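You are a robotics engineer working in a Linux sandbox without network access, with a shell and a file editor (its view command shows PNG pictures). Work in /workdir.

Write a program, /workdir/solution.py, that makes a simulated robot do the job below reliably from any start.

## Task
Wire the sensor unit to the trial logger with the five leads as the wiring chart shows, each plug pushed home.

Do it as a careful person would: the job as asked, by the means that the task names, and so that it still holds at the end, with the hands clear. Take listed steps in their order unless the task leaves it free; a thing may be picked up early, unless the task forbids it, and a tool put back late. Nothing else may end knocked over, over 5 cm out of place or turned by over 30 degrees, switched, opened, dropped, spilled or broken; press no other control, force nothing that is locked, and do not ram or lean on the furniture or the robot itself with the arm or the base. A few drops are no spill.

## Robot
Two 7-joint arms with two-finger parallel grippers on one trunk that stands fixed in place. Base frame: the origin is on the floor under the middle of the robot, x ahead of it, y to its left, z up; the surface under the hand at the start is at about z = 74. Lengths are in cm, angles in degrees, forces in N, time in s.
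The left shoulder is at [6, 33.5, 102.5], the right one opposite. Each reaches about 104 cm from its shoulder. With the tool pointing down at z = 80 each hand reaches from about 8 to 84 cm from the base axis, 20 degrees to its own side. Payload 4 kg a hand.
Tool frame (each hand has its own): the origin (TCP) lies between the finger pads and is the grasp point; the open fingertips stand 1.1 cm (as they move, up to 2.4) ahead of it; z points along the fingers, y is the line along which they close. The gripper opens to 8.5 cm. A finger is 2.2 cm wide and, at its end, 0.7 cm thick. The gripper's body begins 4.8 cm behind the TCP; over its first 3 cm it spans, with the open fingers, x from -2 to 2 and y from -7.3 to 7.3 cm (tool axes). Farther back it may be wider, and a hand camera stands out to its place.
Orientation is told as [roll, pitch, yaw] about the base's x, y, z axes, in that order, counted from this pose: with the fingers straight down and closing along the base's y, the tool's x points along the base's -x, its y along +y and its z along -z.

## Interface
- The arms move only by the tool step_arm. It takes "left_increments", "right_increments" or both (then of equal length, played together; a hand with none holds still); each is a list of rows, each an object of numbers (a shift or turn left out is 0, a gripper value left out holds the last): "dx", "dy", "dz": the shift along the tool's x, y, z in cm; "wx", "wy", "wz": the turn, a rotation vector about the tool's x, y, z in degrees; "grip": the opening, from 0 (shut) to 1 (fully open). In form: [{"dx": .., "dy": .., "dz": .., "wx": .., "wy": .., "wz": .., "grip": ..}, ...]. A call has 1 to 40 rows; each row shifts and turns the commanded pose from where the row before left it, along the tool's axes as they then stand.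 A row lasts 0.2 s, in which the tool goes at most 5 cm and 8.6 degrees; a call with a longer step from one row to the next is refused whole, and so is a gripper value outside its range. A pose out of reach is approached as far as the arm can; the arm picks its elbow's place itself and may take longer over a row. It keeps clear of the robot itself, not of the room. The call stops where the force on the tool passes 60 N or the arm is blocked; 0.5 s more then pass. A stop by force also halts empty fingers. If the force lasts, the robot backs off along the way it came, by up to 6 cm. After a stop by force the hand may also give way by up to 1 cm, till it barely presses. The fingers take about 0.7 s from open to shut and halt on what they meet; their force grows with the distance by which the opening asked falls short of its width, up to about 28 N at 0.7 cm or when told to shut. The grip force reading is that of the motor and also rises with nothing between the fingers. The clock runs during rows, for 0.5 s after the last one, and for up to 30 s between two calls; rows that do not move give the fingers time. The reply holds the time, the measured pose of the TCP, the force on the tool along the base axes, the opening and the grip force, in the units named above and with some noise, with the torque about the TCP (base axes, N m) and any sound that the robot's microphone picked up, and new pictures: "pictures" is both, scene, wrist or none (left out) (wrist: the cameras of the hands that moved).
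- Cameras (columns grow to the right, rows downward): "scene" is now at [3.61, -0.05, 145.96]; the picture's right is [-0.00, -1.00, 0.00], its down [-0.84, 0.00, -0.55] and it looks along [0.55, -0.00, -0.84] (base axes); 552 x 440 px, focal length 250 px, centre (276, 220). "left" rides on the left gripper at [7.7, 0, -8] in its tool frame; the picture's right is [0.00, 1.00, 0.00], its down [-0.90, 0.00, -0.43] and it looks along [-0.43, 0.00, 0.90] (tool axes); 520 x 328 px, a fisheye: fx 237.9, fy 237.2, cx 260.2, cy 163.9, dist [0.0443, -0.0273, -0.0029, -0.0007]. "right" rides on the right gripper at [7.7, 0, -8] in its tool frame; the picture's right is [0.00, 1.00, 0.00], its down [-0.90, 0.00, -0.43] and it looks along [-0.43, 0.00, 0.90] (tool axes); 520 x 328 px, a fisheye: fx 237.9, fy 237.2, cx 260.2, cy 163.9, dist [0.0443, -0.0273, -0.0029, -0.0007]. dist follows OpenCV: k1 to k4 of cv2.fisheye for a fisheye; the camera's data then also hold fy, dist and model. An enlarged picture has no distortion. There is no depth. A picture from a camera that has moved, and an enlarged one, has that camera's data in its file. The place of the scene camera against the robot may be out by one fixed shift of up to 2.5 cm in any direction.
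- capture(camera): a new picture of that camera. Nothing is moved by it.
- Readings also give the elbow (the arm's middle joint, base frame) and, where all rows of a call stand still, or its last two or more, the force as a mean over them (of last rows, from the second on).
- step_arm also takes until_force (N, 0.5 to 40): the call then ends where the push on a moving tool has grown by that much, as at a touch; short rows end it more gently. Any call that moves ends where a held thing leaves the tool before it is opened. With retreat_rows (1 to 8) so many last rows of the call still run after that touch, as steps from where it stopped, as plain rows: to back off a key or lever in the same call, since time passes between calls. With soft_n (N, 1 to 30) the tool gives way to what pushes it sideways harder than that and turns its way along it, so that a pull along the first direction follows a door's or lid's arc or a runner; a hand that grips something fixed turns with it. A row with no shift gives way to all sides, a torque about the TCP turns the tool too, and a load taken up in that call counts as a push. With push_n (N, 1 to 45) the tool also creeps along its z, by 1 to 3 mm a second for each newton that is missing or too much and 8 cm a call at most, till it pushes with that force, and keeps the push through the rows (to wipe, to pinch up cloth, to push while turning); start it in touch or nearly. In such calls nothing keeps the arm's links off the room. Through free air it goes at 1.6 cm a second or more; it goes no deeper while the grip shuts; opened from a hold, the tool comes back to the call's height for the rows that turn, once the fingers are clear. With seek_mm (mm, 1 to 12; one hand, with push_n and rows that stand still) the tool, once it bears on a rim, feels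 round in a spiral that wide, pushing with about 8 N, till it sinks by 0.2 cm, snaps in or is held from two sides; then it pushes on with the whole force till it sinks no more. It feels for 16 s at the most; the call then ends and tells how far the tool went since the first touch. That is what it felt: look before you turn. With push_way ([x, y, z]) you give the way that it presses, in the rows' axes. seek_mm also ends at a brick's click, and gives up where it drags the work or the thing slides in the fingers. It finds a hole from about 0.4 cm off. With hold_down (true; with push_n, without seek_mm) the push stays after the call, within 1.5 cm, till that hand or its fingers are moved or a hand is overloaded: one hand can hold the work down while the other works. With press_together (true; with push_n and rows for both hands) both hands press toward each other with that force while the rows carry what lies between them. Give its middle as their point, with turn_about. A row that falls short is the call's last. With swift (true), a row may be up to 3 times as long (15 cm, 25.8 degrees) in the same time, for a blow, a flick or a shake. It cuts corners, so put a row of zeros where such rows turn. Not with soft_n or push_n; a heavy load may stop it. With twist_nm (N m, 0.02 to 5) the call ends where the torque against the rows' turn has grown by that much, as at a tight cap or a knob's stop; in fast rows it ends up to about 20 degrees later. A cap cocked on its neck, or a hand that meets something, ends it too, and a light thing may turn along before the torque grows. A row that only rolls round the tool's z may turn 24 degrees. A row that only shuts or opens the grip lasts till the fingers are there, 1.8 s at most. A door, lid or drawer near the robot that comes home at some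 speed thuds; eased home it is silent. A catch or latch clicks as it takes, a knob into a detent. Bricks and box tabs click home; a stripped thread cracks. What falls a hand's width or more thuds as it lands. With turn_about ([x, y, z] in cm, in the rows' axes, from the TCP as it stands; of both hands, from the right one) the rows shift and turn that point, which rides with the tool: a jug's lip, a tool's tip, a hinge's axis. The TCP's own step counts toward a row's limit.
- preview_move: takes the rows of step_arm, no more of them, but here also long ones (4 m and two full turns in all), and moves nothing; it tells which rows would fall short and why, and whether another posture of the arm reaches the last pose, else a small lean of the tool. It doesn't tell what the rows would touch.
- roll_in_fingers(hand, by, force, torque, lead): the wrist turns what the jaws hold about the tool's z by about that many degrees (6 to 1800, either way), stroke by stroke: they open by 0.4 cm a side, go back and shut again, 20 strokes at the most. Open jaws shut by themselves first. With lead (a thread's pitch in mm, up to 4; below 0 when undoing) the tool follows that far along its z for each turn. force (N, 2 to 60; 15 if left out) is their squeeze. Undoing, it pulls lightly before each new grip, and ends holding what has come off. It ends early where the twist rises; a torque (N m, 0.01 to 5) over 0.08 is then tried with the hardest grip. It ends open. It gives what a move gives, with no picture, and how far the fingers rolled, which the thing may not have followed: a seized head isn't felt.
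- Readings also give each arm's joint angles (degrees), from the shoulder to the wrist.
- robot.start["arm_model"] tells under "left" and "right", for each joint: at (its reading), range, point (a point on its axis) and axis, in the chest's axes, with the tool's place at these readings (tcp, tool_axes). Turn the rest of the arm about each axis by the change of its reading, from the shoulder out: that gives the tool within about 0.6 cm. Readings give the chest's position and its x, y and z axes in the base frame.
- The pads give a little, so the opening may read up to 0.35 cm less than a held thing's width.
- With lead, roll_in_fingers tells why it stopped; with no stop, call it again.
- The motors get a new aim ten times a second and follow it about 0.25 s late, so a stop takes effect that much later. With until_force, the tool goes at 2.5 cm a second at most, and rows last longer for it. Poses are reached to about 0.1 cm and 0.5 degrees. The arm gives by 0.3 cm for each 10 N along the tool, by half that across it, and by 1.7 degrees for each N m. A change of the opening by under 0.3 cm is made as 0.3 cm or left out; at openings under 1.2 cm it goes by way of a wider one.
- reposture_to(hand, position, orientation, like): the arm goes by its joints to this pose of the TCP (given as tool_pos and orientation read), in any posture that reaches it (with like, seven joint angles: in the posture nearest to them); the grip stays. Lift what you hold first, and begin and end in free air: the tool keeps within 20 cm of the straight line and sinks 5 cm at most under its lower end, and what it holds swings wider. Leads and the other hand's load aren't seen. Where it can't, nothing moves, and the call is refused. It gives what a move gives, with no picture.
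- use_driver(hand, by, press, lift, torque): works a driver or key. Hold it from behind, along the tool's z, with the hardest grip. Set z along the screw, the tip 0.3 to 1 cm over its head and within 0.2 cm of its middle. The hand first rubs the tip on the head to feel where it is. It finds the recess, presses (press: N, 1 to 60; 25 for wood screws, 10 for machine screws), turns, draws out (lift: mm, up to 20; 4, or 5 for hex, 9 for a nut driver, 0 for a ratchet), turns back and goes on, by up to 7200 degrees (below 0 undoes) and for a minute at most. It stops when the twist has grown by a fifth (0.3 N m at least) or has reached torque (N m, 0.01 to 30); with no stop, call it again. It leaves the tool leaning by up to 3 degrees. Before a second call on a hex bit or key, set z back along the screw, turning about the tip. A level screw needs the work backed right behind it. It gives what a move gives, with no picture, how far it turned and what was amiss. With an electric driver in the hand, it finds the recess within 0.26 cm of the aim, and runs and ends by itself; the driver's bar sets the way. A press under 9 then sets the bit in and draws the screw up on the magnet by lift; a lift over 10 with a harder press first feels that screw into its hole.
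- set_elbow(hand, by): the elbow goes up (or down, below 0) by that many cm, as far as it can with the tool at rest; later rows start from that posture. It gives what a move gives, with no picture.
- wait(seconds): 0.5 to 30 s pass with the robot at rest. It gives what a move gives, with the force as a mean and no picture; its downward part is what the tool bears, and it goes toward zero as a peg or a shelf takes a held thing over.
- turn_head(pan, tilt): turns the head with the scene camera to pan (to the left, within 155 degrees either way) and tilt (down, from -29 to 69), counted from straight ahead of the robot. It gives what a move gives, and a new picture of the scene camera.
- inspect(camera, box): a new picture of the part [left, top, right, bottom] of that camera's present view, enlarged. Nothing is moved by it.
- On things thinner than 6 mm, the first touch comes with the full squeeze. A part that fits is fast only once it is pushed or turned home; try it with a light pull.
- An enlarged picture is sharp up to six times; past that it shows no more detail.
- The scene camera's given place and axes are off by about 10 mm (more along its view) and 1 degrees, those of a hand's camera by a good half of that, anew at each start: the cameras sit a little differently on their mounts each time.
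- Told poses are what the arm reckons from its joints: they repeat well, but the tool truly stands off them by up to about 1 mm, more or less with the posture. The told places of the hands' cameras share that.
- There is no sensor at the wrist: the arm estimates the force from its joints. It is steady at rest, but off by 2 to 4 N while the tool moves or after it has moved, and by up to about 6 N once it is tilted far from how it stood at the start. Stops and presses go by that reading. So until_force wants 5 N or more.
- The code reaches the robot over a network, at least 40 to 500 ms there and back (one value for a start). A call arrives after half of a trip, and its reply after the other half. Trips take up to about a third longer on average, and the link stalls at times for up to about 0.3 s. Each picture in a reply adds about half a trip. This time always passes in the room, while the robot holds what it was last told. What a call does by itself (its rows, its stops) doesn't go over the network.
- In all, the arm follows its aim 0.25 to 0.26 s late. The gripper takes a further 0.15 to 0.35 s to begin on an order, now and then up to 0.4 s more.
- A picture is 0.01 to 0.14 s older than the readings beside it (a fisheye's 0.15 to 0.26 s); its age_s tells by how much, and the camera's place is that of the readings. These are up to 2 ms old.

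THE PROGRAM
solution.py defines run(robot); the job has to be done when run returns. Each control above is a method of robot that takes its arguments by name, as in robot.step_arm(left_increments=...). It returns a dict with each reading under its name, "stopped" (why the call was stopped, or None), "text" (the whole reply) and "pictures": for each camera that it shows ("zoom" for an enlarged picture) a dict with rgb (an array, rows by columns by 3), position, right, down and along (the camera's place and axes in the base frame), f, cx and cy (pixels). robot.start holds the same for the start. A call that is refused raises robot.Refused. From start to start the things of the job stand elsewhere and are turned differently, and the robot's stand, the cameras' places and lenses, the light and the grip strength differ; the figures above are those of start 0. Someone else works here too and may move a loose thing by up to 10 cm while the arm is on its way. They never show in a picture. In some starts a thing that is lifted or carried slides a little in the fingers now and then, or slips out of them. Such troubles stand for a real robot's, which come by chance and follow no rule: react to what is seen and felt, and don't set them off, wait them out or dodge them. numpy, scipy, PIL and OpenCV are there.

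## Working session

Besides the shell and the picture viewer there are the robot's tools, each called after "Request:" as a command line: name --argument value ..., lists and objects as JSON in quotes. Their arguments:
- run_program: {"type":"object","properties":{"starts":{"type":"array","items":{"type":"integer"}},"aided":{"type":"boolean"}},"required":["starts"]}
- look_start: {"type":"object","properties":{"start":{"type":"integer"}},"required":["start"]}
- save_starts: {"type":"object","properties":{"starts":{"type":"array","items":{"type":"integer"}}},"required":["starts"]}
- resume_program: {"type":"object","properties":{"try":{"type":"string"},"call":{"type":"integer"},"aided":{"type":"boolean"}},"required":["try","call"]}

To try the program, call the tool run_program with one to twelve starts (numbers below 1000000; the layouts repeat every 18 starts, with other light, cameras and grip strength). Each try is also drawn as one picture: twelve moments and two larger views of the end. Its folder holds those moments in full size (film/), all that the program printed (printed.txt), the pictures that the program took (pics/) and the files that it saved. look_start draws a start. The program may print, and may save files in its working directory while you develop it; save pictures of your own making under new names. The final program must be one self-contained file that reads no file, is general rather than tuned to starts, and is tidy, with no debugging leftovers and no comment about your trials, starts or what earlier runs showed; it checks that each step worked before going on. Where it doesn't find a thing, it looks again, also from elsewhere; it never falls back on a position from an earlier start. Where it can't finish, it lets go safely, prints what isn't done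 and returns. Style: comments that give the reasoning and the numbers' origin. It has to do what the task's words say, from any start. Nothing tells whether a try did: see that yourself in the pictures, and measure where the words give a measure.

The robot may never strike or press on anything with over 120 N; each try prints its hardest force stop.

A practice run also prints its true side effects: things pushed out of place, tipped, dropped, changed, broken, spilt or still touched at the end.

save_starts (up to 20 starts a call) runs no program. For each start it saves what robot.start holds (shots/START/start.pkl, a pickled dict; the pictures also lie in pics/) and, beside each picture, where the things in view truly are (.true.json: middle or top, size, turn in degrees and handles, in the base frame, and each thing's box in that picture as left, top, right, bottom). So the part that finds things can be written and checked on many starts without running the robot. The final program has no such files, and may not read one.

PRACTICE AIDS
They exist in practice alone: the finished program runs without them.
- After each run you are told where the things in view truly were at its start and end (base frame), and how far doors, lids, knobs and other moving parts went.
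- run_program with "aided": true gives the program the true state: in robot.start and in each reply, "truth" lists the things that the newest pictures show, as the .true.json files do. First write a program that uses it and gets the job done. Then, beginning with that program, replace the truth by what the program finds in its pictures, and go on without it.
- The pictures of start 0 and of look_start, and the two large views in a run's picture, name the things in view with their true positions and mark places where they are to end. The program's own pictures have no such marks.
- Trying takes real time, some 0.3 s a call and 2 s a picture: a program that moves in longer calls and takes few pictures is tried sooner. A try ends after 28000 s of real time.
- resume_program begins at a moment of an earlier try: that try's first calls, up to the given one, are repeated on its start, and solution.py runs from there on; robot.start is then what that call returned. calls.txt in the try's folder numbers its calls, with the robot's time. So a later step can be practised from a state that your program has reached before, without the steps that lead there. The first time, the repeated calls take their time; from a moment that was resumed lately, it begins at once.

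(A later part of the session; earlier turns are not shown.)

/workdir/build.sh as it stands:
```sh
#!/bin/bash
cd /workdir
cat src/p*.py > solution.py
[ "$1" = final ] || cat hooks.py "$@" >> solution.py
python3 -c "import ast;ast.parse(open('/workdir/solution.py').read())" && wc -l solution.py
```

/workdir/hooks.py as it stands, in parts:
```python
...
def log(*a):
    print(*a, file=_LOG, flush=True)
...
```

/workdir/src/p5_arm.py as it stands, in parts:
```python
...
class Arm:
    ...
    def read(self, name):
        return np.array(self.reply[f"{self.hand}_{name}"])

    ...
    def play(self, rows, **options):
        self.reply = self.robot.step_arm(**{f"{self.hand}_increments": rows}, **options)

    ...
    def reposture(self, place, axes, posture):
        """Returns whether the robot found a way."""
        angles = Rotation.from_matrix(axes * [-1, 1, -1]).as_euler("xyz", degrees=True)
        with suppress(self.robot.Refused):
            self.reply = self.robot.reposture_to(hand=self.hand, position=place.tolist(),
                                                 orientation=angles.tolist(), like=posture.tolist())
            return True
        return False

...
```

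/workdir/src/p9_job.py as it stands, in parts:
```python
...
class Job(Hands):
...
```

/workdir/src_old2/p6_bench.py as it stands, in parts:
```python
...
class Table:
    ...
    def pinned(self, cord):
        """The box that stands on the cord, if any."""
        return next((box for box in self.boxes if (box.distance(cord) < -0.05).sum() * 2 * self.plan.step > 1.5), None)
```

View /workdir/v/a.png

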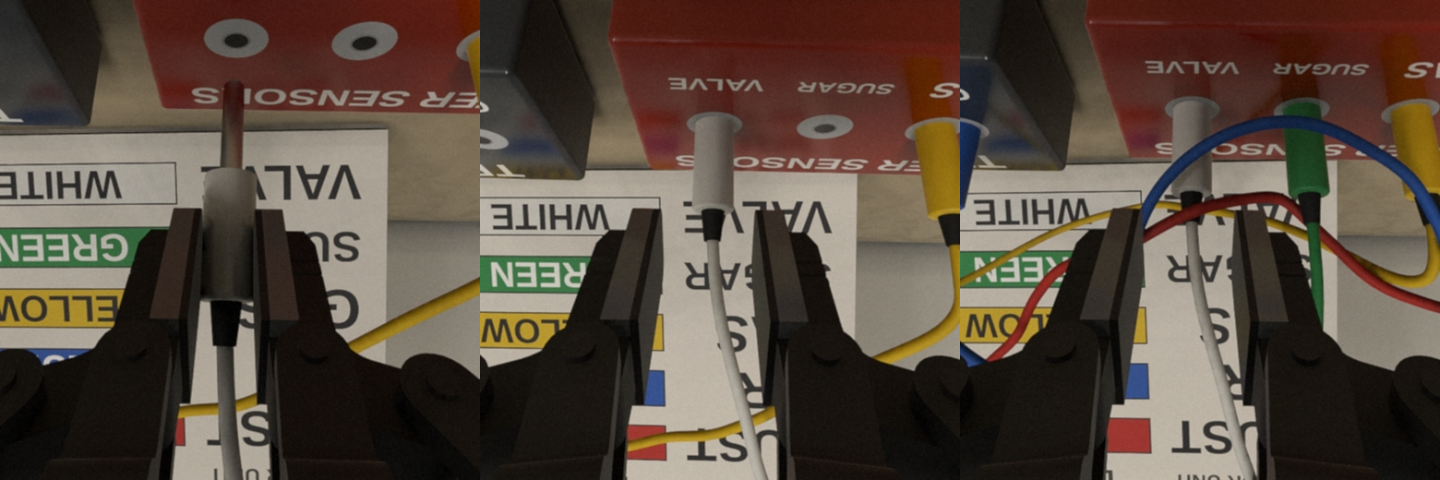

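Request:
run_program --starts '[374313,385530,396728,407945,419161,464002,430387,441582,452786,475222,486441,497656]'

```text
start 374313: the program ran to its end; ended at 866 s after 465 calls; force stops 0; side effects: none; picture: runs/052_start374313/film.png
truly, at the start (base frame, cm): red lead middle [28.9, -1.2, 74.3]; red plug middle [29.4, 23.7, 74.7], turned 179.0 degrees; red plug middle [28.5, -26.1, 74.7], turned -1.0 degrees; blue lead middle [49.7, 2.6, 74.3]; blue plug middle [49.1, 27.5, 74.7], turned -179.0 degrees; blue plug middle [50.4, -22.3, 74.7], turned 2.0 degrees; yellow lead middle [25.0, 13.7, 74.3]; yellow plug middle [24.1, 38.6, 74.7], turned -178.0 degrees; yellow plug middle [26.0, -11.1, 74.7], turned 3.0 degrees; green lead middle [44.1, 15.7, 74.3]; green plug middle [48.6, 40.2, 74.7], turned 169.0 degrees; green plug middle [39.6, -8.8, 74.7], turned -10.0 degrees; white lead middle [31.9, 14.6, 74.3]; white plug middle [30.0, 39.4, 74.7], turned -176.0 degrees; white plug middle [33.8, -10.2, 74.7], turned 5.0 degrees; trial logger middle [59.2, -2.5, 76.4], turned -86.0 degrees
truly, at the end (base frame, cm): red lead middle [61.4, 17.8, 89.4]; red plug middle [57.4, 31.2, 79.4], turned 49.0 degrees; red plug middle [59.0, 1.5, 79.4], turned -173.0 degrees; blue lead middle [58.6, 13.7, 83.1]; blue plug middle [57.5, 27.2, 79.4], turned -156.0 degrees; blue plug middle [58.7, 5.5, 79.4], turned -175.0 degrees; yellow lead middle [63.2, 7.9, 88.6]; yellow plug middle [57.6, 23.2, 79.4], turned 15.0 degrees; yellow plug middle [59.5, -6.5, 79.4], turned 159.0 degrees; green lead middle [61.2, 5.7, 87.4]; green plug middle [57.7, 19.2, 79.4], turned -4.0 degrees; green plug middle [59.8, -10.5, 79.4], turned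 175.0 degrees; white lead middle [61.1, 2.8, 82.3]; white plug middle [57.8, 15.2, 79.4], turned 0.0 degrees; white plug middle [59.2, -2.5, 79.4], turned 168.0 degrees; sensor unit middle [57.6, 23.2, 76.4], turned -88.0 degrees

start 385530: the program ran to its end; ended at 1173 s after 684 calls; force stops 0; side effects: none; picture: runs/052_start385530/film.png
truly, at the start (base frame, cm): red lead middle [44.9, -5.0, 74.3]; red plug middle [45.5, 19.7, 74.7], turned 0.0 degrees; red plug middle [43.1, -29.7, 74.7], turned 178.0 degrees; blue lead middle [56.0, -2.2, 74.3]; blue plug middle [55.2, 22.7, 74.7], turned -179.0 degrees; blue plug middle [56.9, -27.0, 74.7], turned 2.0 degrees; yellow lead middle [36.8, 6.1, 74.3]; yellow plug middle [37.2, 30.9, 74.7], turned 179.0 degrees; yellow plug middle [36.5, -18.8, 74.7], turned 0.0 degrees; green lead middle [61.6, 15.5, 74.3]; green plug middle [65.0, 40.2, 74.7], turned 169.0 degrees; green plug middle [58.1, -9.1, 74.7], turned -6.0 degrees; white lead middle [45.3, 6.3, 74.3]; white plug middle [41.3, 30.8, 74.7], turned -173.0 degrees; white plug middle [48.3, -18.4, 74.7], turned 1.0 degrees; trial logger middle [67.2, -6.8, 76.4], turned -89.0 degrees
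truly, at the end (base frame, cm): red lead middle [65.9, 12.1, 84.0]; red plug middle [64.4, 26.5, 79.4], turned -23.0 degrees; red plug middle [67.1, -2.9, 79.4], turned 177.0 degrees; blue lead middle [67.2, 9.0, 83.3]; blue plug middle [64.4, 22.5, 79.4], turned -82.0 degrees; blue plug middle [67.0, 1.1, 79.4], turned 177.0 degrees; yellow lead middle [71.0, 2.8, 83.3]; yellow plug middle [64.5, 18.5, 79.4], turned 0.0 degrees; yellow plug middle [67.3, -10.8, 79.4], turned 135.0 degrees; green lead middle [70.2, 0.5, 89.0]; green plug middle [64.5, 14.5, 79.4], turned 32.0 degrees; green plug middle [67.4, -14.8, 79.4], turned 179.0 degrees; white lead middle [72.3, 2.4, 89.4]; white plug middle [64.5, 10.5, 79.4], turned -4.0 degrees; white plug middle [67.2, -6.9, 79.4], turned 176.0 degrees
Setback: the box did not tip.
Setback: the box did not tip.
Setback: the box did not tip.
Setback: the box did not tip.

start 396728: the program ran to its end; ended at 913 s after 501 calls; force stops 0; side effects: none; picture: runs/052_start396728/film.png
truly, at the start (base frame, cm): red lead middle [46.1, -6.6, 74.3]; red plug middle [42.3, 18.0, 74.7], turned 1.0 degrees; red plug middle [49.2, -31.4, 74.7], turned -173.0 degrees; blue lead middle [58.1, -1.5, 74.2]; blue plug middle [54.6, 23.2, 74.7], turned -172.0 degrees; blue plug middle [61.8, -26.1, 75.0], turned 53.0 degrees; yellow lead middle [31.9, 2.7, 74.3]; yellow plug middle [31.2, 27.6, 74.7], turned -179.0 degrees; yellow plug middle [32.7, -22.2, 74.7], turned 2.0 degrees; green lead middle [50.3, 14.2, 74.3]; green plug middle [48.3, 39.0, 74.7], turned -176.0 degrees; green plug middle [52.4, -10.6, 74.7], turned 5.0 degrees; white lead middle [43.5, 13.9, 74.3]; white plug middle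 [43.5, 38.8, 74.7], turned 180.0 degrees; white plug middle [43.5, -10.9, 74.7], turned 0.0 degrees; sensor unit middle [62.7, 16.4, 76.4], turned -89.0 degrees
truly, at the end (base frame, cm): red lead middle [67.9, 9.4, 87.6]; red plug middle [62.6, 24.4, 79.4], turned 13.0 degrees; red plug middle [62.9, -5.5, 79.4], turned 170.0 degrees; blue lead middle [64.8, 6.7, 83.1]; blue plug middle [62.6, 20.4, 79.4], turned -124.0 degrees; blue plug middle [63.0, -1.5, 79.4], turned 173.0 degrees; yellow lead middle [67.8, 0.5, 87.3]; yellow plug middle [62.7, 16.4, 79.4], turned -8.0 degrees; yellow plug middle [62.6, -13.5, 79.4], turned 133.0 degrees; green lead middle [65.9, -0.6, 87.8]; green plug middle [62.8, 12.4, 79.4], turned 6.0 degrees; green plug middle [62.4, -17.5, 79.4], turned -123.0 degrees; white lead middle [69.1, 2.7, 86.0]; white plug middle [62.9, 8.4, 79.4], turned -6.0 degrees; white plug middle [62.7, -9.5, 79.4], turned -98.0 degrees

start 407945: the program ran to its end; ended at 834 s after 447 calls; force stops 0; side effects: none; picture: runs/052_start407945/film.png
truly, at the start (base frame, cm): red lead middle [42.1, -5.2, 74.3]; red plug middle [36.1, 18.6, 74.7], turned -167.0 degrees; red plug middle [41.4, -29.7, 74.7], turned -14.0 degrees; blue lead middle [47.0, 9.8, 74.3]; blue plug middle [46.5, 34.7, 74.7], turned -179.0 degrees; blue plug middle [47.6, -15.1, 74.7], turned 2.0 degrees; yellow lead middle [30.8, 8.3, 74.3]; yellow plug middle [35.6, 32.2, 74.7], turned 177.0 degrees; yellow plug middle [25.2, -15.5, 74.7], turned -4.0 degrees; green lead middle [41.1, 3.4, 74.4]; green plug middle [39.8, 26.7, 74.7], turned 26.0 degrees; green plug middle [38.1, -20.6, 74.7], turned -176.0 degrees; white lead middle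 [29.7, 6.7, 74.4]; white plug middle [30.7, 31.0, 74.7], turned 158.0 degrees; white plug middle [29.4, -18.0, 74.7], turned -13.0 degrees; sensor unit middle [55.6, 17.6, 76.4], turned -97.0 degrees
truly, at the end (base frame, cm): red lead middle [57.2, 10.8, 84.7]; red plug middle [56.5, 25.6, 79.4], turned -68.0 degrees; red plug middle [56.1, -2.9, 79.4], turned -172.0 degrees; blue lead middle [57.0, 7.3, 85.7]; blue plug middle [56.1, 21.6, 79.4], turned -1.0 degrees; blue plug middle [55.8, 1.1, 79.4], turned 122.0 degrees; yellow lead middle [61.3, 2.6, 88.3]; yellow plug middle [55.6, 17.6, 79.4], turned 11.0 degrees; yellow plug middle [56.8, -10.8, 79.4], turned 135.0 degrees; green lead middle [60.7, -0.9, 89.1]; green plug middle [55.1, 13.7, 79.4], turned -4.0 degrees; green plug middle [57.1, -14.8, 79.4], turned 155.0 degrees; white lead middle [62.8, 2.3, 87.2]; white plug middle [54.6, 9.7, 79.4], turned -18.0 degrees; white plug middle [56.5, -6.9, 79.4], turned -132.0 degrees

start 419161: the program ran to its end; ended at 1047 s after 499 calls; force stops 0; side effects: none; picture: runs/052_start419161/film.png
truly, at the start (base frame, cm): red lead middle [47.1, 0.1, 74.3]; red plug middle [45.1, 24.9, 74.7], turned -176.0 degrees; red plug middle [49.1, -24.7, 74.7], turned 5.0 degrees; blue lead middle [56.2, 9.2, 74.3]; blue plug middle [55.7, 34.2, 74.7], turned 1.0 degrees; blue plug middle [55.8, -15.7, 74.7], turned 178.0 degrees; yellow lead middle [35.0, 16.5, 74.3]; yellow plug middle [34.6, 41.4, 74.7], turned -180.0 degrees; yellow plug middle [35.5, -8.3, 74.7], turned 1.0 degrees; green lead middle [54.6, 0.2, 74.3]; green plug middle [49.9, 24.6, 74.7], turned -169.0 degrees; green plug middle [59.5, -24.2, 74.7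], turned 12.0 degrees; white lead middle [40.4, 16.7, 74.3]; white plug middle [40.5, 41.5, 74.7], turned 179.0 degrees; white plug middle [40.3, -8.2, 74.7], turned 0.0 degrees; sensor unit middle [65.8, 22.6, 76.4], turned -84.0 degrees
truly, at the end (base frame, cm): red lead middle [66.0, 17.3, 83.9]; red plug middle [65.0, 30.6, 79.4], turned 35.0 degrees; red plug middle [65.0, 1.5, 79.4], turned -176.0 degrees; blue lead middle [67.6, 18.7, 83.5]; blue plug middle [65.4, 26.6, 79.4], turned 0.0 degrees; blue plug middle [65.0, 5.5, 79.4], turned -161.0 degrees; yellow lead middle [71.0, 7.6, 87.4]; yellow plug middle [65.9, 22.6, 79.4], turned -1.0 degrees; yellow plug middle [65.0, -6.5, 79.4], turned -170.0 degrees; green lead middle [69.7, 5.1, 89.2]; green plug middle [66.3, 18.6, 79.4], turned 36.0 degrees; green plug middle [65.0, -10.5, 79.4], turned 176.0 degrees; white lead middle [73.2, 3.9, 85.3]; white plug middle [66.7, 14.7, 79.4], turned 2.0 degrees; white plug middle [65.0, -2.5, 79.4], turned 159.0 degrees

start 464002: the program ran to its end; ended at 807 s after 460 calls; force stops 0; side effects: none; picture: runs/052_start464002/film.png
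truly, at the start (base frame, cm): red lead middle [46.7, -4.5, 74.3]; red plug middle [44.2, 20.3, 74.7], turned -175.0 degrees; red plug middle [49.3, -29.2, 74.7], turned 6.0 degrees; blue lead middle [55.6, 5.4, 74.3]; blue plug middle [56.7, 30.3, 74.7], turned 177.0 degrees; blue plug middle [54.6, -19.5, 74.7], turned -2.0 degrees; yellow lead middle [34.2, 7.3, 74.3]; yellow plug middle [34.4, 32.2, 74.7], turned 179.0 degrees; yellow plug middle [34.0, -17.6, 74.7], turned 0.0 degrees; green lead middle [50.4, 6.5, 74.3]; green plug middle [50.8, 31.4, 74.7], turned 179.0 degrees; green plug middle [50.1, -18.4, 74.7], turned 0.0 degrees; white lead middle [38.7, -0.1, 74.3]; white plug middle [39.7, 24.8, 74.7], turned 177.0 degrees; white plug middle [37.8, -25.0, 74.7], turned -2.0 degrees; trial logger middle [65.6, -8.6, 76.4], turned -77.0 degrees
truly, at the end (base frame, cm): red lead middle [69.3, 11.3, 88.6]; red plug middle [65.1, 25.1, 79.4], turned 23.0 degrees; red plug middle [64.7, -4.7, 79.4], turned -158.0 degrees; blue lead middle [66.2, 14.0, 84.7]; blue plug middle [65.4, 21.1, 79.4], turned 34.0 degrees; blue plug middle [63.8, -0.8, 79.4], turned -174.0 degrees; yellow lead middle [71.1, 1.6, 88.1]; yellow plug middle [65.7, 17.1, 79.4], turned -2.0 degrees; yellow plug middle [66.5, -12.5, 79.4], turned -176.0 degrees; green lead middle [66.4, -1.8, 84.1]; green plug middle [66.0, 13.1, 79.4], turned 6.0 degrees; green plug middle [67.3, -16.4, 79.4], turned 179.0 degrees; white lead middle [72.0, 3.1, 88.8]; white plug middle [66.3, 9.2, 79.4], turned 12.0 degrees; white plug middle [65.6, -8.6, 79.4], turned -164.0 degrees

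start 430387: the program ran to its end; ended at 961 s after 479 calls; force stops 0; side effects: none; picture: runs/052_start430387/film.png
truly, at the start (base frame, cm): red lead middle [36.2, 3.3, 74.3]; red plug middle [35.2, 28.2, 74.7], turned -178.0 degrees; red plug middle [37.2, -21.6, 74.7], turned 3.0 degrees; blue lead middle [48.5, 14.7, 74.3]; blue plug middle [48.5, 39.6, 74.8], turned 15.0 degrees; blue plug middle [48.1, -10.2, 74.7], turned 179.0 degrees; yellow lead middle [25.7, 12.3, 74.3]; yellow plug middle [24.8, 37.1, 74.7], turned -178.0 degrees; yellow plug middle [26.7, -12.6, 74.7], turned 3.0 degrees; green lead middle [45.7, 1.6, 74.3]; green plug middle [41.9, 26.2, 74.7], turned -172.0 degrees; green plug middle [49.6, -23.0, 74.7], turned 9.0 degrees; white lead middle [31.6, 4.1, 74.3]; white plug middle [30.3, 28.9, 74.7], turned -177.0 degrees; white plug middle [33.0, -20.8, 74.7], turned 4.0 degrees; trial logger middle [57.7, -2.9, 76.4], turned -85.0 degrees
truly, at the end (base frame, cm): red lead middle [59.6, 17.2, 88.5]; red plug middle [53.5, 30.1, 79.4], turned 63.0 degrees; red plug middle [57.4, 1.1, 79.4], turned 178.0 degrees; blue lead middle [59.5, 12.9, 88.7]; blue plug middle [54.0, 26.1, 79.4], turned 12.0 degrees; blue plug middle [57.0, 5.1, 79.4], turned 126.0 degrees; yellow lead middle [61.9, 9.0, 87.0]; yellow plug middle [54.6, 22.2, 79.4], turned 19.0 degrees; yellow plug middle [58.1, -6.9, 79.4], turned 176.0 degrees; green lead middle [60.3, 4.0, 89.7]; green plug middle [55.1, 18.2, 79.4], turned 5.0 degrees; green plug middle [58.4, -10.9, 79.4], turned 126.0 degrees; white lead middle [61.5, 10.6, 86.8]; white plug middle [55.6, 14.2, 79.4], turned 46.0 degrees; white plug middle [57.7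, -2.9, 79.4], turned -168.0 degrees; sensor unit middle [54.5, 22.2, 76.4], turned -82.0 degrees

start 441582: the program ran to its end; ended at 1094 s after 565 calls; force stops 1, the hardest at 60 N; side effects: none; picture: runs/052_start441582/film.png
truly, at the start (base frame, cm): red lead middle [44.9, -5.0, 74.3]; red plug middle [45.5, 19.7, 74.7], turned 0.0 degrees; red plug middle [43.1, -29.7, 74.7], turned 178.0 degrees; blue lead middle [56.0, -2.2, 74.3]; blue plug middle [55.2, 22.7, 74.7], turned -179.0 degrees; blue plug middle [56.9, -27.0, 74.7], turned 2.0 degrees; yellow lead middle [36.8, 6.1, 74.3]; yellow plug middle [37.2, 30.9, 74.7], turned 179.0 degrees; yellow plug middle [36.5, -18.8, 74.7], turned 0.0 degrees; green lead middle [61.6, 15.5, 74.3]; green plug middle [65.0, 40.2, 74.7], turned 169.0 degrees; green plug middle [58.1, -9.1, 74.7], turned -6.0 degrees; white lead middle [45.3, 6.3, 74.3]; white plug middle [41.3, 30.8, 74.7], turned -173.0 degrees; white plug middle [48.3, -18.4, 74.7], turned 1.0 degrees; sensor unit middle [65.1, 18.2, 76.5], turned -90.0 degrees
truly, at the end (base frame, cm): red lead middle [66.5, 11.9, 84.1]; red plug middle [65.1, 26.2, 79.4], turned -12.0 degrees; red plug middle [67.1, -2.9, 79.4], turned 174.0 degrees; blue lead middle [67.3, 10.1, 85.8]; blue plug middle [65.1, 22.2, 79.4], turned -64.0 degrees; blue plug middle [67.0, 1.1, 79.4], turned 177.0 degrees; yellow lead middle [71.2, 3.5, 88.6]; yellow plug middle [65.1, 18.2, 79.4], turned -9.0 degrees; yellow plug middle [67.3, -10.9, 79.4], turned 175.0 degrees; green lead middle [65.4, 2.5, 84.6]; green plug middle [65.1, 14.2, 79.4], turned 1.0 degrees; green plug middle [67.4, -14.8, 79.4], turned -119.0 degrees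; white lead middle [73.3, 1.7, 88.3]; white plug middle [65.2, 10.2, 79.4], turned -5.0 degrees; white plug middle [67.2, -6.9, 79.4], turned 172.0 degrees

start 452786: the program ran to its end; ended at 765 s after 449 calls; force stops 0; side effects: none; picture: runs/052_start452786/film.png
truly, at the start (base frame, cm): red lead middle [46.2, 4.7, 74.3]; red plug middle [46.0, 29.6, 74.7], turned -180.0 degrees; red plug middle [46.5, -20.2, 74.7], turned 1.0 degrees; blue lead middle [57.3, 4.9, 74.3]; blue plug middle [57.9, 29.8, 74.7], turned 178.0 degrees; blue plug middle [56.9, -20.0, 74.7], turned -1.0 degrees; yellow lead middle [41.0, -9.4, 74.3]; yellow plug middle [39.1, 15.5, 74.7], turned -176.0 degrees; yellow plug middle [43.1, -34.2, 74.7], turned 6.0 degrees; green lead middle [54.5, -4.1, 74.3]; green plug middle [53.4, 20.7, 74.7], turned -178.0 degrees; green plug middle [55.7, -29.0, 74.7], turned 3.0 degrees; white lead middle [42.7, 1.2, 74.3]; white plug middle [42.6, 26.0, 74.7], turned 179.0 degrees; white plug middle [43.5, -23.7, 74.7], turned 4.0 degrees; trial logger middle [66.3, -13.1, 76.4], turned -99.0 degrees
truly, at the end (base frame, cm): red lead middle [72.2, 6.8, 87.7]; red plug middle [67.5, 20.1, 79.4], turned 51.0 degrees; red plug middle [66.9, -9.1, 79.4], turned 174.0 degrees; blue lead middle [74.0, 4.0, 88.9]; blue plug middle [68.2, 16.2, 79.4], turned 10.0 degrees; blue plug middle [67.6, -5.2, 79.4], turned 130.0 degrees; yellow lead middle [72.3, -1.3, 86.9]; yellow plug middle [68.9, 12.2, 79.4], turned 49.0 degrees; yellow plug middle [65.6, -17.0, 79.4], turned 180.0 degrees; green lead middle [72.4, -7.7, 86.8]; green plug middle [69.6, 8.3, 79.4], turned 7.0 degrees; green plug middle [65.0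, -21.0, 79.4], turned 129.0 degrees; white lead middle [75.4, -7.0, 84.6]; white plug middle [70.3, 4.4, 79.4], turned 8.0 degrees; white plug middle [66.3, -13.1, 79.4], turned 126.0 degrees

start 475222: the program ran to its end; ended at 838 s after 471 calls; force stops 0; side effects: none; picture: runs/052_start475222/film.png
truly, at the start (base frame, cm): red lead middle [47.8, -1.4, 74.4]; red plug middle [52.8, 22.9, 74.7], turned 168.0 degrees; red plug middle [44.2, -25.9, 74.7], turned -8.0 degrees; blue lead middle [59.3, 12.9, 74.3]; blue plug middle [59.3, 37.8, 74.7], turned 179.0 degrees; blue plug middle [59.3, -12.0, 74.7], turned 0.0 degrees; yellow lead middle [40.7, 7.2, 74.3]; yellow plug middle [41.5, 32.1, 74.7], turned 178.0 degrees; yellow plug middle [39.9, -17.7, 74.7], turned -1.0 degrees; green lead middle [53.3, 9.2, 74.3]; green plug middle [55.6, 33.8, 74.7], turned -6.0 degrees; green plug middle [49.8, -15.3, 74.7], turned 175.0 degrees; white lead middle [50.1, 1.6, 74.4]; white plug middle [45.7, 26.1, 74.7], turned -173.0 degrees; white plug middle [56.1, -22.5, 74.7], turned 19.0 degrees; sensor unit middle [69.9, 22.3, 76.4], turned -85.0 degrees
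truly, at the end (base frame, cm): red lead middle [75.2, 15.5, 86.6]; red plug middle [69.2, 30.2, 79.4], turned -23.0 degrees; red plug middle [70.0, 1.4, 79.4], turned 168.0 degrees; blue lead middle [70.7, 19.9, 85.8]; blue plug middle [69.5, 26.2, 79.4], turned 53.0 degrees; blue plug middle [70.2, 5.4, 79.4], turned 174.0 degrees; yellow lead middle [75.1, 9.9, 86.6]; yellow plug middle [69.9, 22.3, 79.4], turned 65.0 degrees; yellow plug middle [69.7, -6.6, 79.4], turned -172.0 degrees; green lead middle [74.5, 2.3, 87.6]; green plug middle [70.2, 18.3, 79.4], turned 0.0 degrees; green plug middle [69.6, -10.6, 79.4], turned 132.0 degrees; white lead middle [77.1, 8.3, 88.0]; white plug middle [70.6, 14.3, 79.4], turned 7.0 degrees; white plug middle [69.9, -2.6, 79.4], turned -156.0 degrees
Setback: the fingers came down on something.

start 486441: the program ran to its end; ended at 887 s after 452 calls; force stops 0; side effects: none; picture: runs/052_start486441/film.png
truly, at the start (base frame, cm): red lead middle [45.7, -0.6, 74.3]; red plug middle [38.9, 22.9, 74.7], turned 22.0 degrees; red plug middle [46.2, -25.3, 74.7], turned 176.0 degrees; blue lead middle [50.6, 10.9, 74.3]; blue plug middle [51.9, 35.8, 74.7], turned 177.0 degrees; blue plug middle [49.4, -14.0, 74.7], turned -2.0 degrees; yellow lead middle [32.4, 19.6, 74.4]; yellow plug middle [40.2, 42.8, 74.7], turned -16.0 degrees; yellow plug middle [31.2, -3.9, 74.7], turned -166.0 degrees; green lead middle [44.0, 11.5, 74.4]; green plug middle [44.9, 36.1, 74.7], turned 2.0 degrees; green plug middle [43.3, -13.2, 74.7], turned 179.0 degrees; white lead middle [35.0, 14.5, 74.3]; white plug middle [34.7, 39.3, 74.7], turned -10.0 degrees; white plug middle [35.7, -10.4, 74.7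], turned 180.0 degrees; trial logger middle [59.6, -4.3, 76.4], turned -100.0 degrees
truly, at the end (base frame, cm): red lead middle [61.5, 15.0, 84.8]; red plug middle [60.8, 29.3, 79.4], turned -10.0 degrees; red plug middle [60.3, -0.3, 79.4], turned 161.0 degrees; blue lead middle [65.4, 12.2, 87.8]; blue plug middle [60.7, 25.3, 79.4], turned 49.0 degrees; blue plug middle [60.9, 3.6, 79.4], turned 166.0 degrees; yellow lead middle [64.2, 5.6, 88.6]; yellow plug middle [60.6, 21.3, 79.4], turned 30.0 degrees; yellow plug middle [58.9, -8.2, 79.4], turned 98.0 degrees; green lead middle [63.4, 3.0, 89.1]; green plug middle [60.5, 17.3, 79.4], turned 5.0 degrees; green plug middle [58.2, -12.2, 79.4], turned 148.0 degrees; white lead middle [67.1, 3.2, 87.4]; white plug middle [60.4, 13.3, 79.4], turned 5.0 degrees; white plug middle [59.6, -4.3, 79.4], turned 144.0 degrees

start 497656: the program ran to its end; ended at 866 s after 460 calls; force stops 0; side effects: none; picture: runs/052_start497656/film.png
truly, at the start (base frame, cm): red lead middle [53.6, -12.0, 74.4]; red plug middle [46.9, 11.8, 74.7], turned 12.0 degrees; red plug middle [57.1, -36.6, 74.7], turned -175.0 degrees; blue lead middle [51.1, -10.1, 74.3]; blue plug middle [57.2, 13.7, 74.7], turned 169.0 degrees; blue plug middle [47.9, -33.8, 74.7], turned 8.0 degrees; yellow lead middle [36.0, -10.7, 74.3]; yellow plug middle [34.4, 14.1, 74.7], turned -177.0 degrees; yellow plug middle [37.6, -35.6, 74.7], turned 4.0 degrees; green lead middle [50.0, 2.2, 74.5]; green plug middle [54.3, 26.3, 74.7], turned -5.0 degrees; green plug middle [51.4, -21.3, 74.7], turned -148.0 degrees; white lead middle [44.1, 5.8, 74.3]; white plug middle [44.1, 30.7, 74.7], turned 180.0 degrees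; white plug middle [44.3, -19.1, 74.7], turned 1.0 degrees; sensor unit middle [69.2, 12.4, 76.4], turned -106.0 degrees
truly, at the end (base frame, cm): red lead middle [74.4, 5.5, 89.2]; red plug middle [71.4, 20.1, 79.4], turned -21.0 degrees; red plug middle [68.4, -9.0, 79.4], turned 169.0 degrees; blue lead middle [70.3, 2.6, 83.6]; blue plug middle [70.3, 16.3, 79.4], turned 174.0 degrees; blue plug middle [68.7, -5.0, 79.4], turned 173.0 degrees; yellow lead middle [73.6, -2.0, 88.3]; yellow plug middle [69.2, 12.4, 79.4], turned 16.0 degrees; yellow plug middle [67.9, -17.0, 79.4], turned -173.0 degrees; green lead middle [72.5, -6.8, 88.5]; green plug middle [68.1, 8.6, 79.4], turned -2.0 degrees; green plug middle [67.7, -21.0, 79.4], turned 139.0 degrees; white lead middle [74.5, -3.3, 87.3]; white plug middle [67.0, 4.8, 79.4], turned -23.0 degrees; white plug middle [68.2, -13.0, 79.4], turned 171.0 degrees
```

```bash
cd /workdir && ls runs/052_start385530; head -5 runs/052_start385530/calls.txt; awk '{print $1,$2,$4}' runs/052_start385530/calls.txt | sed -n 40,260p | tr '\n' ';' | sed 's/step_arm/s/g; s/reposture_to/R/g; s/inspect/I/g; s/capture/C/g'; echo; ls runs/052_start385530/pics | grep png | sed -n 1,70p | tr '\n' ' '; grep -l "tip_box" runs/*/log.txt | tr '\n' ' '
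```

```text
calls.txt
film
film.png
pics
printed.txt
solution.py
1 2.4 s step_arm
2 4.5 s step_arm
3 8.8 s reposture_to
4 10.7 s reposture_to
5 16.4 s reposture_to
40 105.0 R;41 105.1 I;42 105.3 I;43 106.1 I;44 106.2 I;45 106.4 I;46 107.5 I;47 107.7 I;48 113.2 R;49 114.7 s;50 115.5 s;51 115.6 C;52 117.2 s;53 118.0 s;54 120.7 s;55 121.8 s;56 125.3 s;57 131.3 R;58 132.6 R;59 133.9 s;60 135.3 s;61 136.3 s;62 137.3 s;63 138.3 s;64 139.3 s;65 140.3 s;66 141.3 s;67 142.3 s;68 143.5 s;69 144.7 s;70 147.3 R;71 148.9 s;72 150.2 s;73 156.4 R;74 157.8 R;75 157.9 I;76 158.0 I;77 158.2 I;78 167.7 R;79 169.2 s;80 170.0 s;81 170.1 C;82 171.5 s;83 172.5 s;84 175.2 s;85 176.9 s;86 180.3 s;87 185.5 R;88 186.7 s;89 187.9 s;90 188.9 s;91 189.9 s;92 190.9 s;93 191.9 s;94 192.9 s;95 193.9 s;96 194.9 s;97 204.9 s;98 206.5 s;99 209.1 s;100 211.1 s;101 212.2 s;102 215.5 R;103 216.7 s;104 217.7 s;105 223.2 R;106 223.3 I;107 223.5 I;108 223.6 I;109 231.7 R;110 233.2 s;111 234.0 s;112 234.1 C;113 235.7 s;114 236.5 s;115 239.1 s;116 240.3 s;117 243.1 s;118 249.1 R;119 250.4 R;120 251.7 s;121 253.1 s;122 254.1 s;123 255.1 s;124 256.1 s;125 257.1 s;126 258.1 s;127 259.1 s;128 260.1 s;129 261.1 s;130 264.2 s;131 265.5 s;132 268.3 s;133 269.5 s;134 270.7 s;135 273.8 R;136 275.0 s;137 275.9 s;138 282.1 R;139 283.5 R;140 283.6 I;141 283.7 I;142 283.9 I;143 295.1 R;144 296.0 s;145 296.9 s;146 297.0 C;147 298.6 s;148 299.6 s;149 302.2 s;150 303.4 s;151 306.0 s;152 312.1 R;153 314.1 R;154 315.7 s;155 317.7 s;156 318.7 s;157 319.7 s;158 320.7 s;159 321.6 s;160 322.6 s;161 323.6 s;162 324.6 s;163 325.6 s;164 326.6 s;165 327.6 s;166 328.6 s;167 329.6 s;168 331.0 s;169 331.8 s;170 332.8 s;171 333.6 s;172 334.5 s;173 335.3 s;174 336.3 s;175 337.1 s;176 338.0 s;177 338.8 s;178 339.8 s;179 341.0 s;180 342.0 s;181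 348.3 R;182 349.6 R;183 349.7 I;184 349.9 I;185 350.0 I;186 356.6 R;187 359.1 R;188 361.3 s;189 362.1 s;190 362.2 C;191 363.4 s;192 364.3 s;193 367.0 s;194 368.6 s;195 371.2 s;196 377.2 R;197 378.5 R;198 379.8 s;199 381.2 s;200 382.2 s;201 383.2 s;202 384.2 s;203 385.2 s;204 386.8 s;205 388.2 s;206 392.2 R;207 393.8 s;208 394.8 s;209 400.9 R;210 402.3 R;211 402.4 I;212 402.6 I;213 402.7 I;214 410.9 R;215 412.4 s;216 413.2 s;217 413.3 C;218 414.9 s;219 415.7 s;220 418.3 s;221 419.7 s;222 422.1 s;223 428.1 R;224 429.5 R;225 431.5 s;226 432.9 s;227 433.9 s;228 434.9 s;229 435.9 s;230 436.9 s;231 437.9 s;232 438.9 s;233 439.9 s;234 440.9 s;235 441.9 s;236 442.9 s;237 443.9 s;238 444.9 s;239 446.1 s;240 446.9 s;241 447.8 s;242 448.6 s;243 449.5 s;244 450.3 s;245 451.2 s;246 452.0 s;247 452.9 s;248 453.7 s;249 454.7 s;250 456.6 s;251 457.6 s;252 463.4 R;253 465.3 R;254 465.4 I;255 465.6 I;256 465.7 I;257 473.9 R;258 475.4 s;259 476.2 s;260 476.3 C;
000_left.png 000_right.png 000_scene.png 014_scene.png 015_zoom.png 016_zoom.png 022_left.png 026_left.png 030_left.png 034_left.png 041_right.png 045_right.png 049_right.png 053_right.png 056_zoom.png 057_zoom.png 058_zoom.png 059_zoom.png 060_zoom.png 061_zoom.png 062_zoom.png 067_left.png 096_zoom.png 097_zoom.png 098_zoom.png 103_right.png 132_zoom.png 133_zoom.png 134_zoom.png 139_left.png 170_zoom.png 171_zoom.png 172_zoom.png 176_left.png 217_zoom.png 218_zoom.png 219_zoom.png 224_left.png 247_zoom.png 248_zoom.png 249_zoom.png 254_left.png 293_zoom.png 294_zoom.png 295_zoom.png 299_left.png 307_zoom.png 312_left.png 315_zoom.png 324_zoom.png 328_zoom.png 329_zoom.png 330_zoom.png 334_left.png 364_zoom.png 365_zoom.png 366_zoom.png 372_left.png 380_zoom.png 385_left.png 388_zoom.png 397_zoom.png 403_zoom.png 404_zoom.png 405_zoom.png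 409_left.png 416_zoom.png 421_left.png 424_zoom.png 433_zoom.png runs/016_start1/log.txt runs/016_start15/log.txt runs/016_start6/log.txt runs/016_start7/log.txt runs/016_start8/log.txt runs/022_start15/log.txt runs/023_start15/log.txt runs/023_start6/log.txt runs/023_start8/log.txt runs/025_start3606/log.txt runs/025_start4508/log.txt runs/025_start9015/log.txt runs/026_start2/log.txt runs/028_start2/log.txt runs/029_start2/log.txt runs/030_start19284/log.txt runs/030_start20240/log.txt runs/030_start21201/log.txt runs/031_start31506/log.txt runs/031_start32408/log.txt runs/034_start54915/log.txt runs/037_start64293/log.txt runs/037_start66194/log.txt runs/037_start67146/log.txt 
```

View /workdir/runs/052_start385530/film.png

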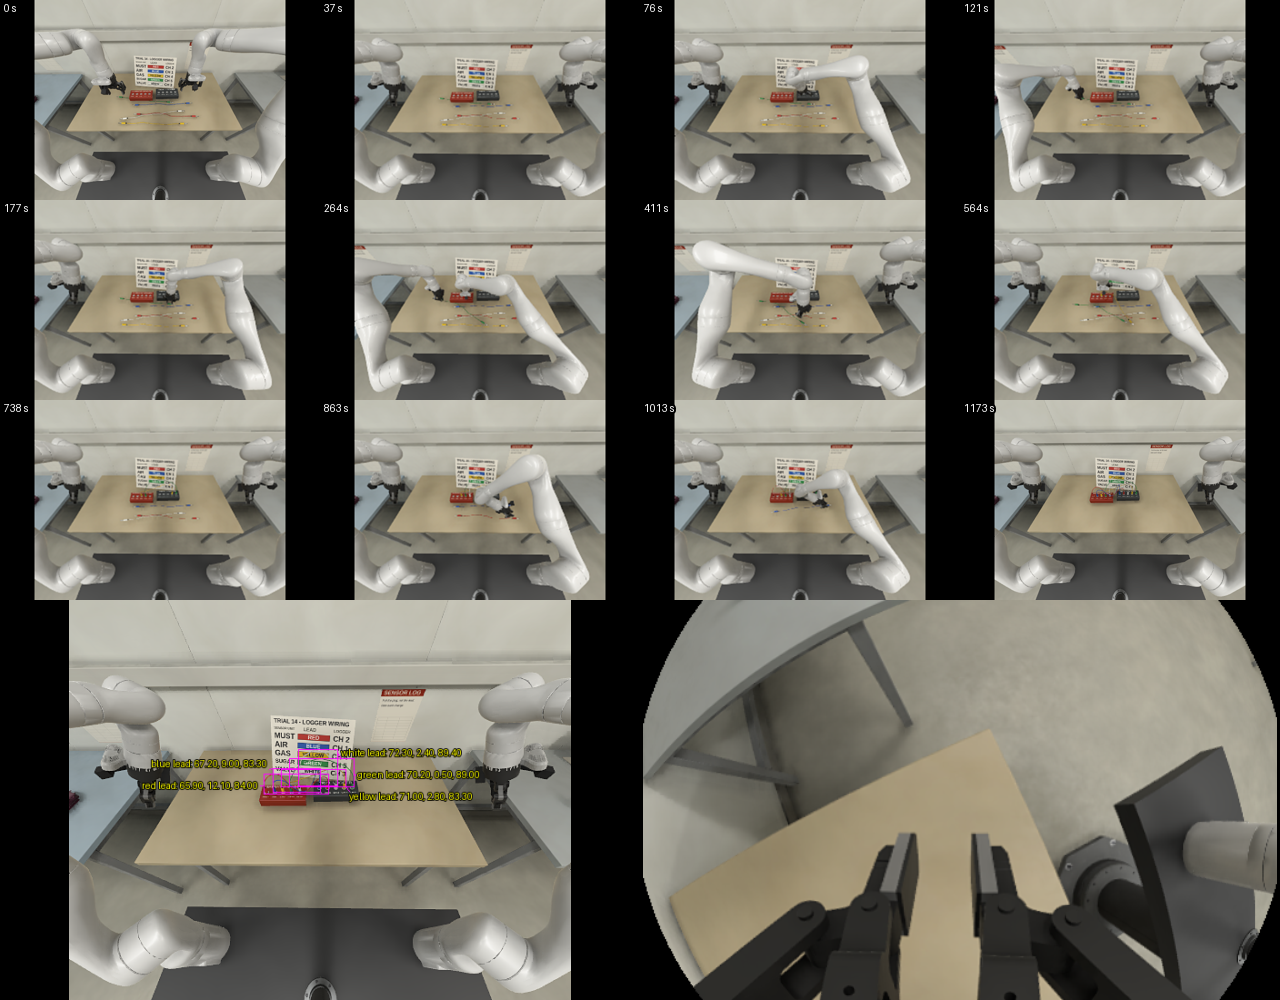

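```bash
cd /workdir && python3 - <<'EOF'
import cv2,numpy as np
ims=[]
for n in (58,96,132,170,217,247,293):
    i=cv2.imread(f'runs/052_start385530/pics/{n:03d}_zoom.png')
    if n==58: i=cv2.imread('runs/052_start385530/pics/056_zoom.png')
    i=cv2.resize(i,(500,400)); cv2.putText(i,str(n),(5,20),0,0.7,(0,255,255),2); ims.append(i)
ims.append(np.zeros_like(ims[0]))
cv2.imwrite('v/a.png',np.vstack([np.hstack(ims[:4]),np.hstack(ims[4:])]))
EOF
python3 - <<'EOF'
import glob,re
for f in sorted(glob.glob('/workdir/runs/0[23]*/log.txt')):
    L=open(f).read().split('\n')
    for i,l in enumerate(L):
        if l.startswith('>> tip_box'):
            seq=[]
            for m in L[i+1:]:
                if 'tip_box' in m: seq.append(m[:40]); break
                g=re.search(r' step t\S+ \w \[(.*?)\] o(\S+) F\[(.*?)\]',m)
                if g: seq.append('z%.1f/%.0f'%(float(g[1].split(',')[2]),float(g[3].split(',')[2]))); o=g[2]
            print(f.split('/')[3],l[11:],o,' '.join(seq[3:]))
EOF
cat > x_first.py <<'EOF'

_step = Job.step
def _step2(self):
    self.n_steps = getattr(self, "n_steps", 0) + 1
    if self.n_steps > 1 and not any(self.pinned.values()) or self.n_steps > 7: return False
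    return _step(self)
Job.step = _step2
Job.report = lambda self: None
EOF
./build.sh x_first.py
```

```text
022_start15 [right 1] -16.2,2.7 z81.4/13 z81.4/18 z81.4/26 z81.4/34 z81.4/35 z81.3/35   = tip_box [-0.9,-0.05,2.23]
022_start15 [left 1] -15.8,3.0 z81.3/6 z81.3/10 z81.3/16 z81.3/20 z81.3/25 z81.3/28 z81.3/30 z81.1/31   = tip_box [-1.2,-0.06,2.97]
023_start15 [left 1] -16.4,3.1 z81.3/8 z81.3/11 z81.3/16 z81.3/21 z81.3/27 z81.3/29 z81.2/30 z81.1/30   = tip_box [-1.2,-0.07,2.97]
023_start15 [right 1] -16.2,3.0 z81.4/10 z81.4/17 z81.4/24 z81.4/31 z81.4/34 z81.3/34   = tip_box [-0.9,-0.05,2.23]
023_start6 [right 0] -31.4,0.0 z81.5/8 z81.5/13 z81.5/17 z81.5/22 z81.5/25 z81.5/29 z81.3/29   = tip_box [-1.05,-0.0,2.6]
023_start6 [left 0] -16.4,0.1 z81.4/11 z81.4/17 z81.4/23 z81.4/28 z81.4/30 z81.3/32 z81.2/34   = tip_box [-1.05,-0.0,2.6]
023_start8 [left 1] -16.0,-1.7 z81.4/8 z81.4/13 z81.4/19 z81.4/24 z81.4/27 z81.3/30 z81.2/32   = tip_box [-1.05,0.03,2.6]
025_start3606 [right 0] -31.5,0.3 z81.4/11 z81.4/14 z81.4/19 z81.4/23 z81.4/27 z81.4/30 z81.3/31 z81.2/31   = tip_box [-1.2,-0.01,2.97]
025_start4508 [left 1] -16.1,-1.5 z81.4/9 z81.4/15 z81.4/18 z81.4/24 z81.4/28 z81.3/30 z81.2/31   = tip_box [-1.05,0.03,2.6]
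025_start9015 [left 1] -15.6,3.4 z81.5/10 z81.4/15 z81.4/18 z81.5/23 z81.4/29 z81.4/33 z81.4/34   = tip_box [-1.05,-0.06,2.6]
025_start9015 [right 1] -16.3,3.5 z81.4/11 z81.4/18 z81.4/24 z81.4/32 z81.4/35 z81.3/36   = tip_box [-0.9,-0.05,2.23]
026_start2 [left 0] -16.0,-2.0 z81.4/15 z81.4/22 z81.4/26 z81.4/33 z81.4/37 z81.3/39   = tip_box [-0.9,0.04,2.23]
028_start2 [left 1] -15.7,9.6 z81.5/14 z81.4/18 z81.4/23 z81.4/28 z81.4/33 z81.4/34 z81.3/35   = tip_box [-1.03,-0.18,2.6]
029_start2 [left 0] -16.6,-2.5 z81.4/15 z81.4/22 z81.4/28 z81.4/33 z81.4/37 z81.3/40 z81.2/42   = tip_box [-1.05,0.05,2.6]
029_start2 [right 0] -30.8,-2.7 z81.7/13 z81.6/15 z81.6/20 z81.5/23 z81.5/27 z81.5/31 z80.6/23 !! tip_box the box did not tip
030_start19284 [right 0] -31.1,-0.6 z81.4/10 z81.4/15 z81.5/20 z81.4/24 z81.4/28 z81.4/29 z81.3/31   = tip_box [-1.05,-0.0,2.6]
030_start19284 [left 0] -16.2,-0.1 z81.3/11 z81.3/17 z81.3/21 z81.3/28 z81.3/31 z81.2/34 z81.1/34   = tip_box [-1.05,-0.0,2.6]
030_start20240 [left 1] -16.1,-1.9 z81.4/10 z81.4/14 z81.4/19 z81.4/23 z81.4/27 z81.3/28 z81.2/27   = tip_box [-1.05,0.04,2.6]
030_start21201 [left 1] -16.3,3.3 z81.5/13 z81.4/18 z81.4/22 z81.5/24 z81.4/30 z81.4/33 z81.4/36 z81.3/36   = tip_box [-1.2,-0.06,2.97]
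030_start21201 [right 1] -16.0,2.7 z81.3/11 z81.3/17 z81.3/24 z81.3/29 z81.3/34 z81.2/35   = tip_box [-0.9,-0.05,2.23]
030_start21201 [right 1] -16.7,2.5 z81.3/11 z81.3/16 z81.3/22 z81.3/29 z81.3/33 z81.2/35 z81.1/36   = tip_box [-1.05,-0.05,2.6]
031_start31506 [right 0] -31.6,-0.4 z81.4/13 z81.4/16 z81.4/20 z81.4/26 z81.4/29 z81.4/31 z81.3/32 z81.3/32   = tip_box [-1.2,-0.0,2.97]
031_start31506 [left 0] -16.3,0.3 z81.3/12 z81.3/17 z81.3/21 z81.3/28 z81.3/31 z81.3/33 z81.2/35   = tip_box [-1.05,-0.0,2.6]
031_start32408 [left 1] -16.1,-2.0 z81.3/10 z81.3/16 z81.3/21 z81.3/26 z81.4/28 z81.3/29 z81.2/30   = tip_box [-1.05,0.04,2.6]
034_start54915 [left 1] -31.3,3.8 z81.5/8 z81.5/13 z81.4/18 z81.5/22 z81.5/28 z81.5/28 z81.3/32   = tip_box [-1.05,-0.05,2.6]
034_start54915 [right 1] -16.4,2.6 z81.4/12 z81.4/19 z81.4/25 z81.4/30 z81.4/35 z81.3/36 z81.2/37   = tip_box [-1.05,-0.05,2.6]
034_start54915 [right 1] -16.1,2.7 z81.4/12 z81.4/19 z81.4/26 z81.4/31 z81.4/36 z81.3/37   = tip_box [-0.9,-0.05,2.23]
037_start64293 [left 1] -31.6,3.7 z81.4/8 z81.4/14 z81.4/18 z81.4/24 z81.4/28 z81.4/28 z81.3/29 z81.2/30   = tip_box [-1.2,-0.07,2.97]
037_start64293 [right 1] -16.2,3.0 z81.4/14 z81.4/20 z81.4/26 z81.4/32 z81.3/36 z81.2/37   = tip_box [-0.9,-0.05,2.23]
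037_start66194 [left 1] -15.9,-2.3 z81.4/11 z81.3/15 z81.3/21 z81.3/24 z81.3/28 z81.2/29 z81.2/31   = tip_box [-1.05,0.04,2.6]
037_start67146 [right 0] -31.2,-0.1 z81.3/5 z81.3/9 z81.3/14 z81.3/17 z81.3/22 z81.3/25 z81.2/26   = tip_box [-1.05,-0.01,2.6]
2062 solution.py
```

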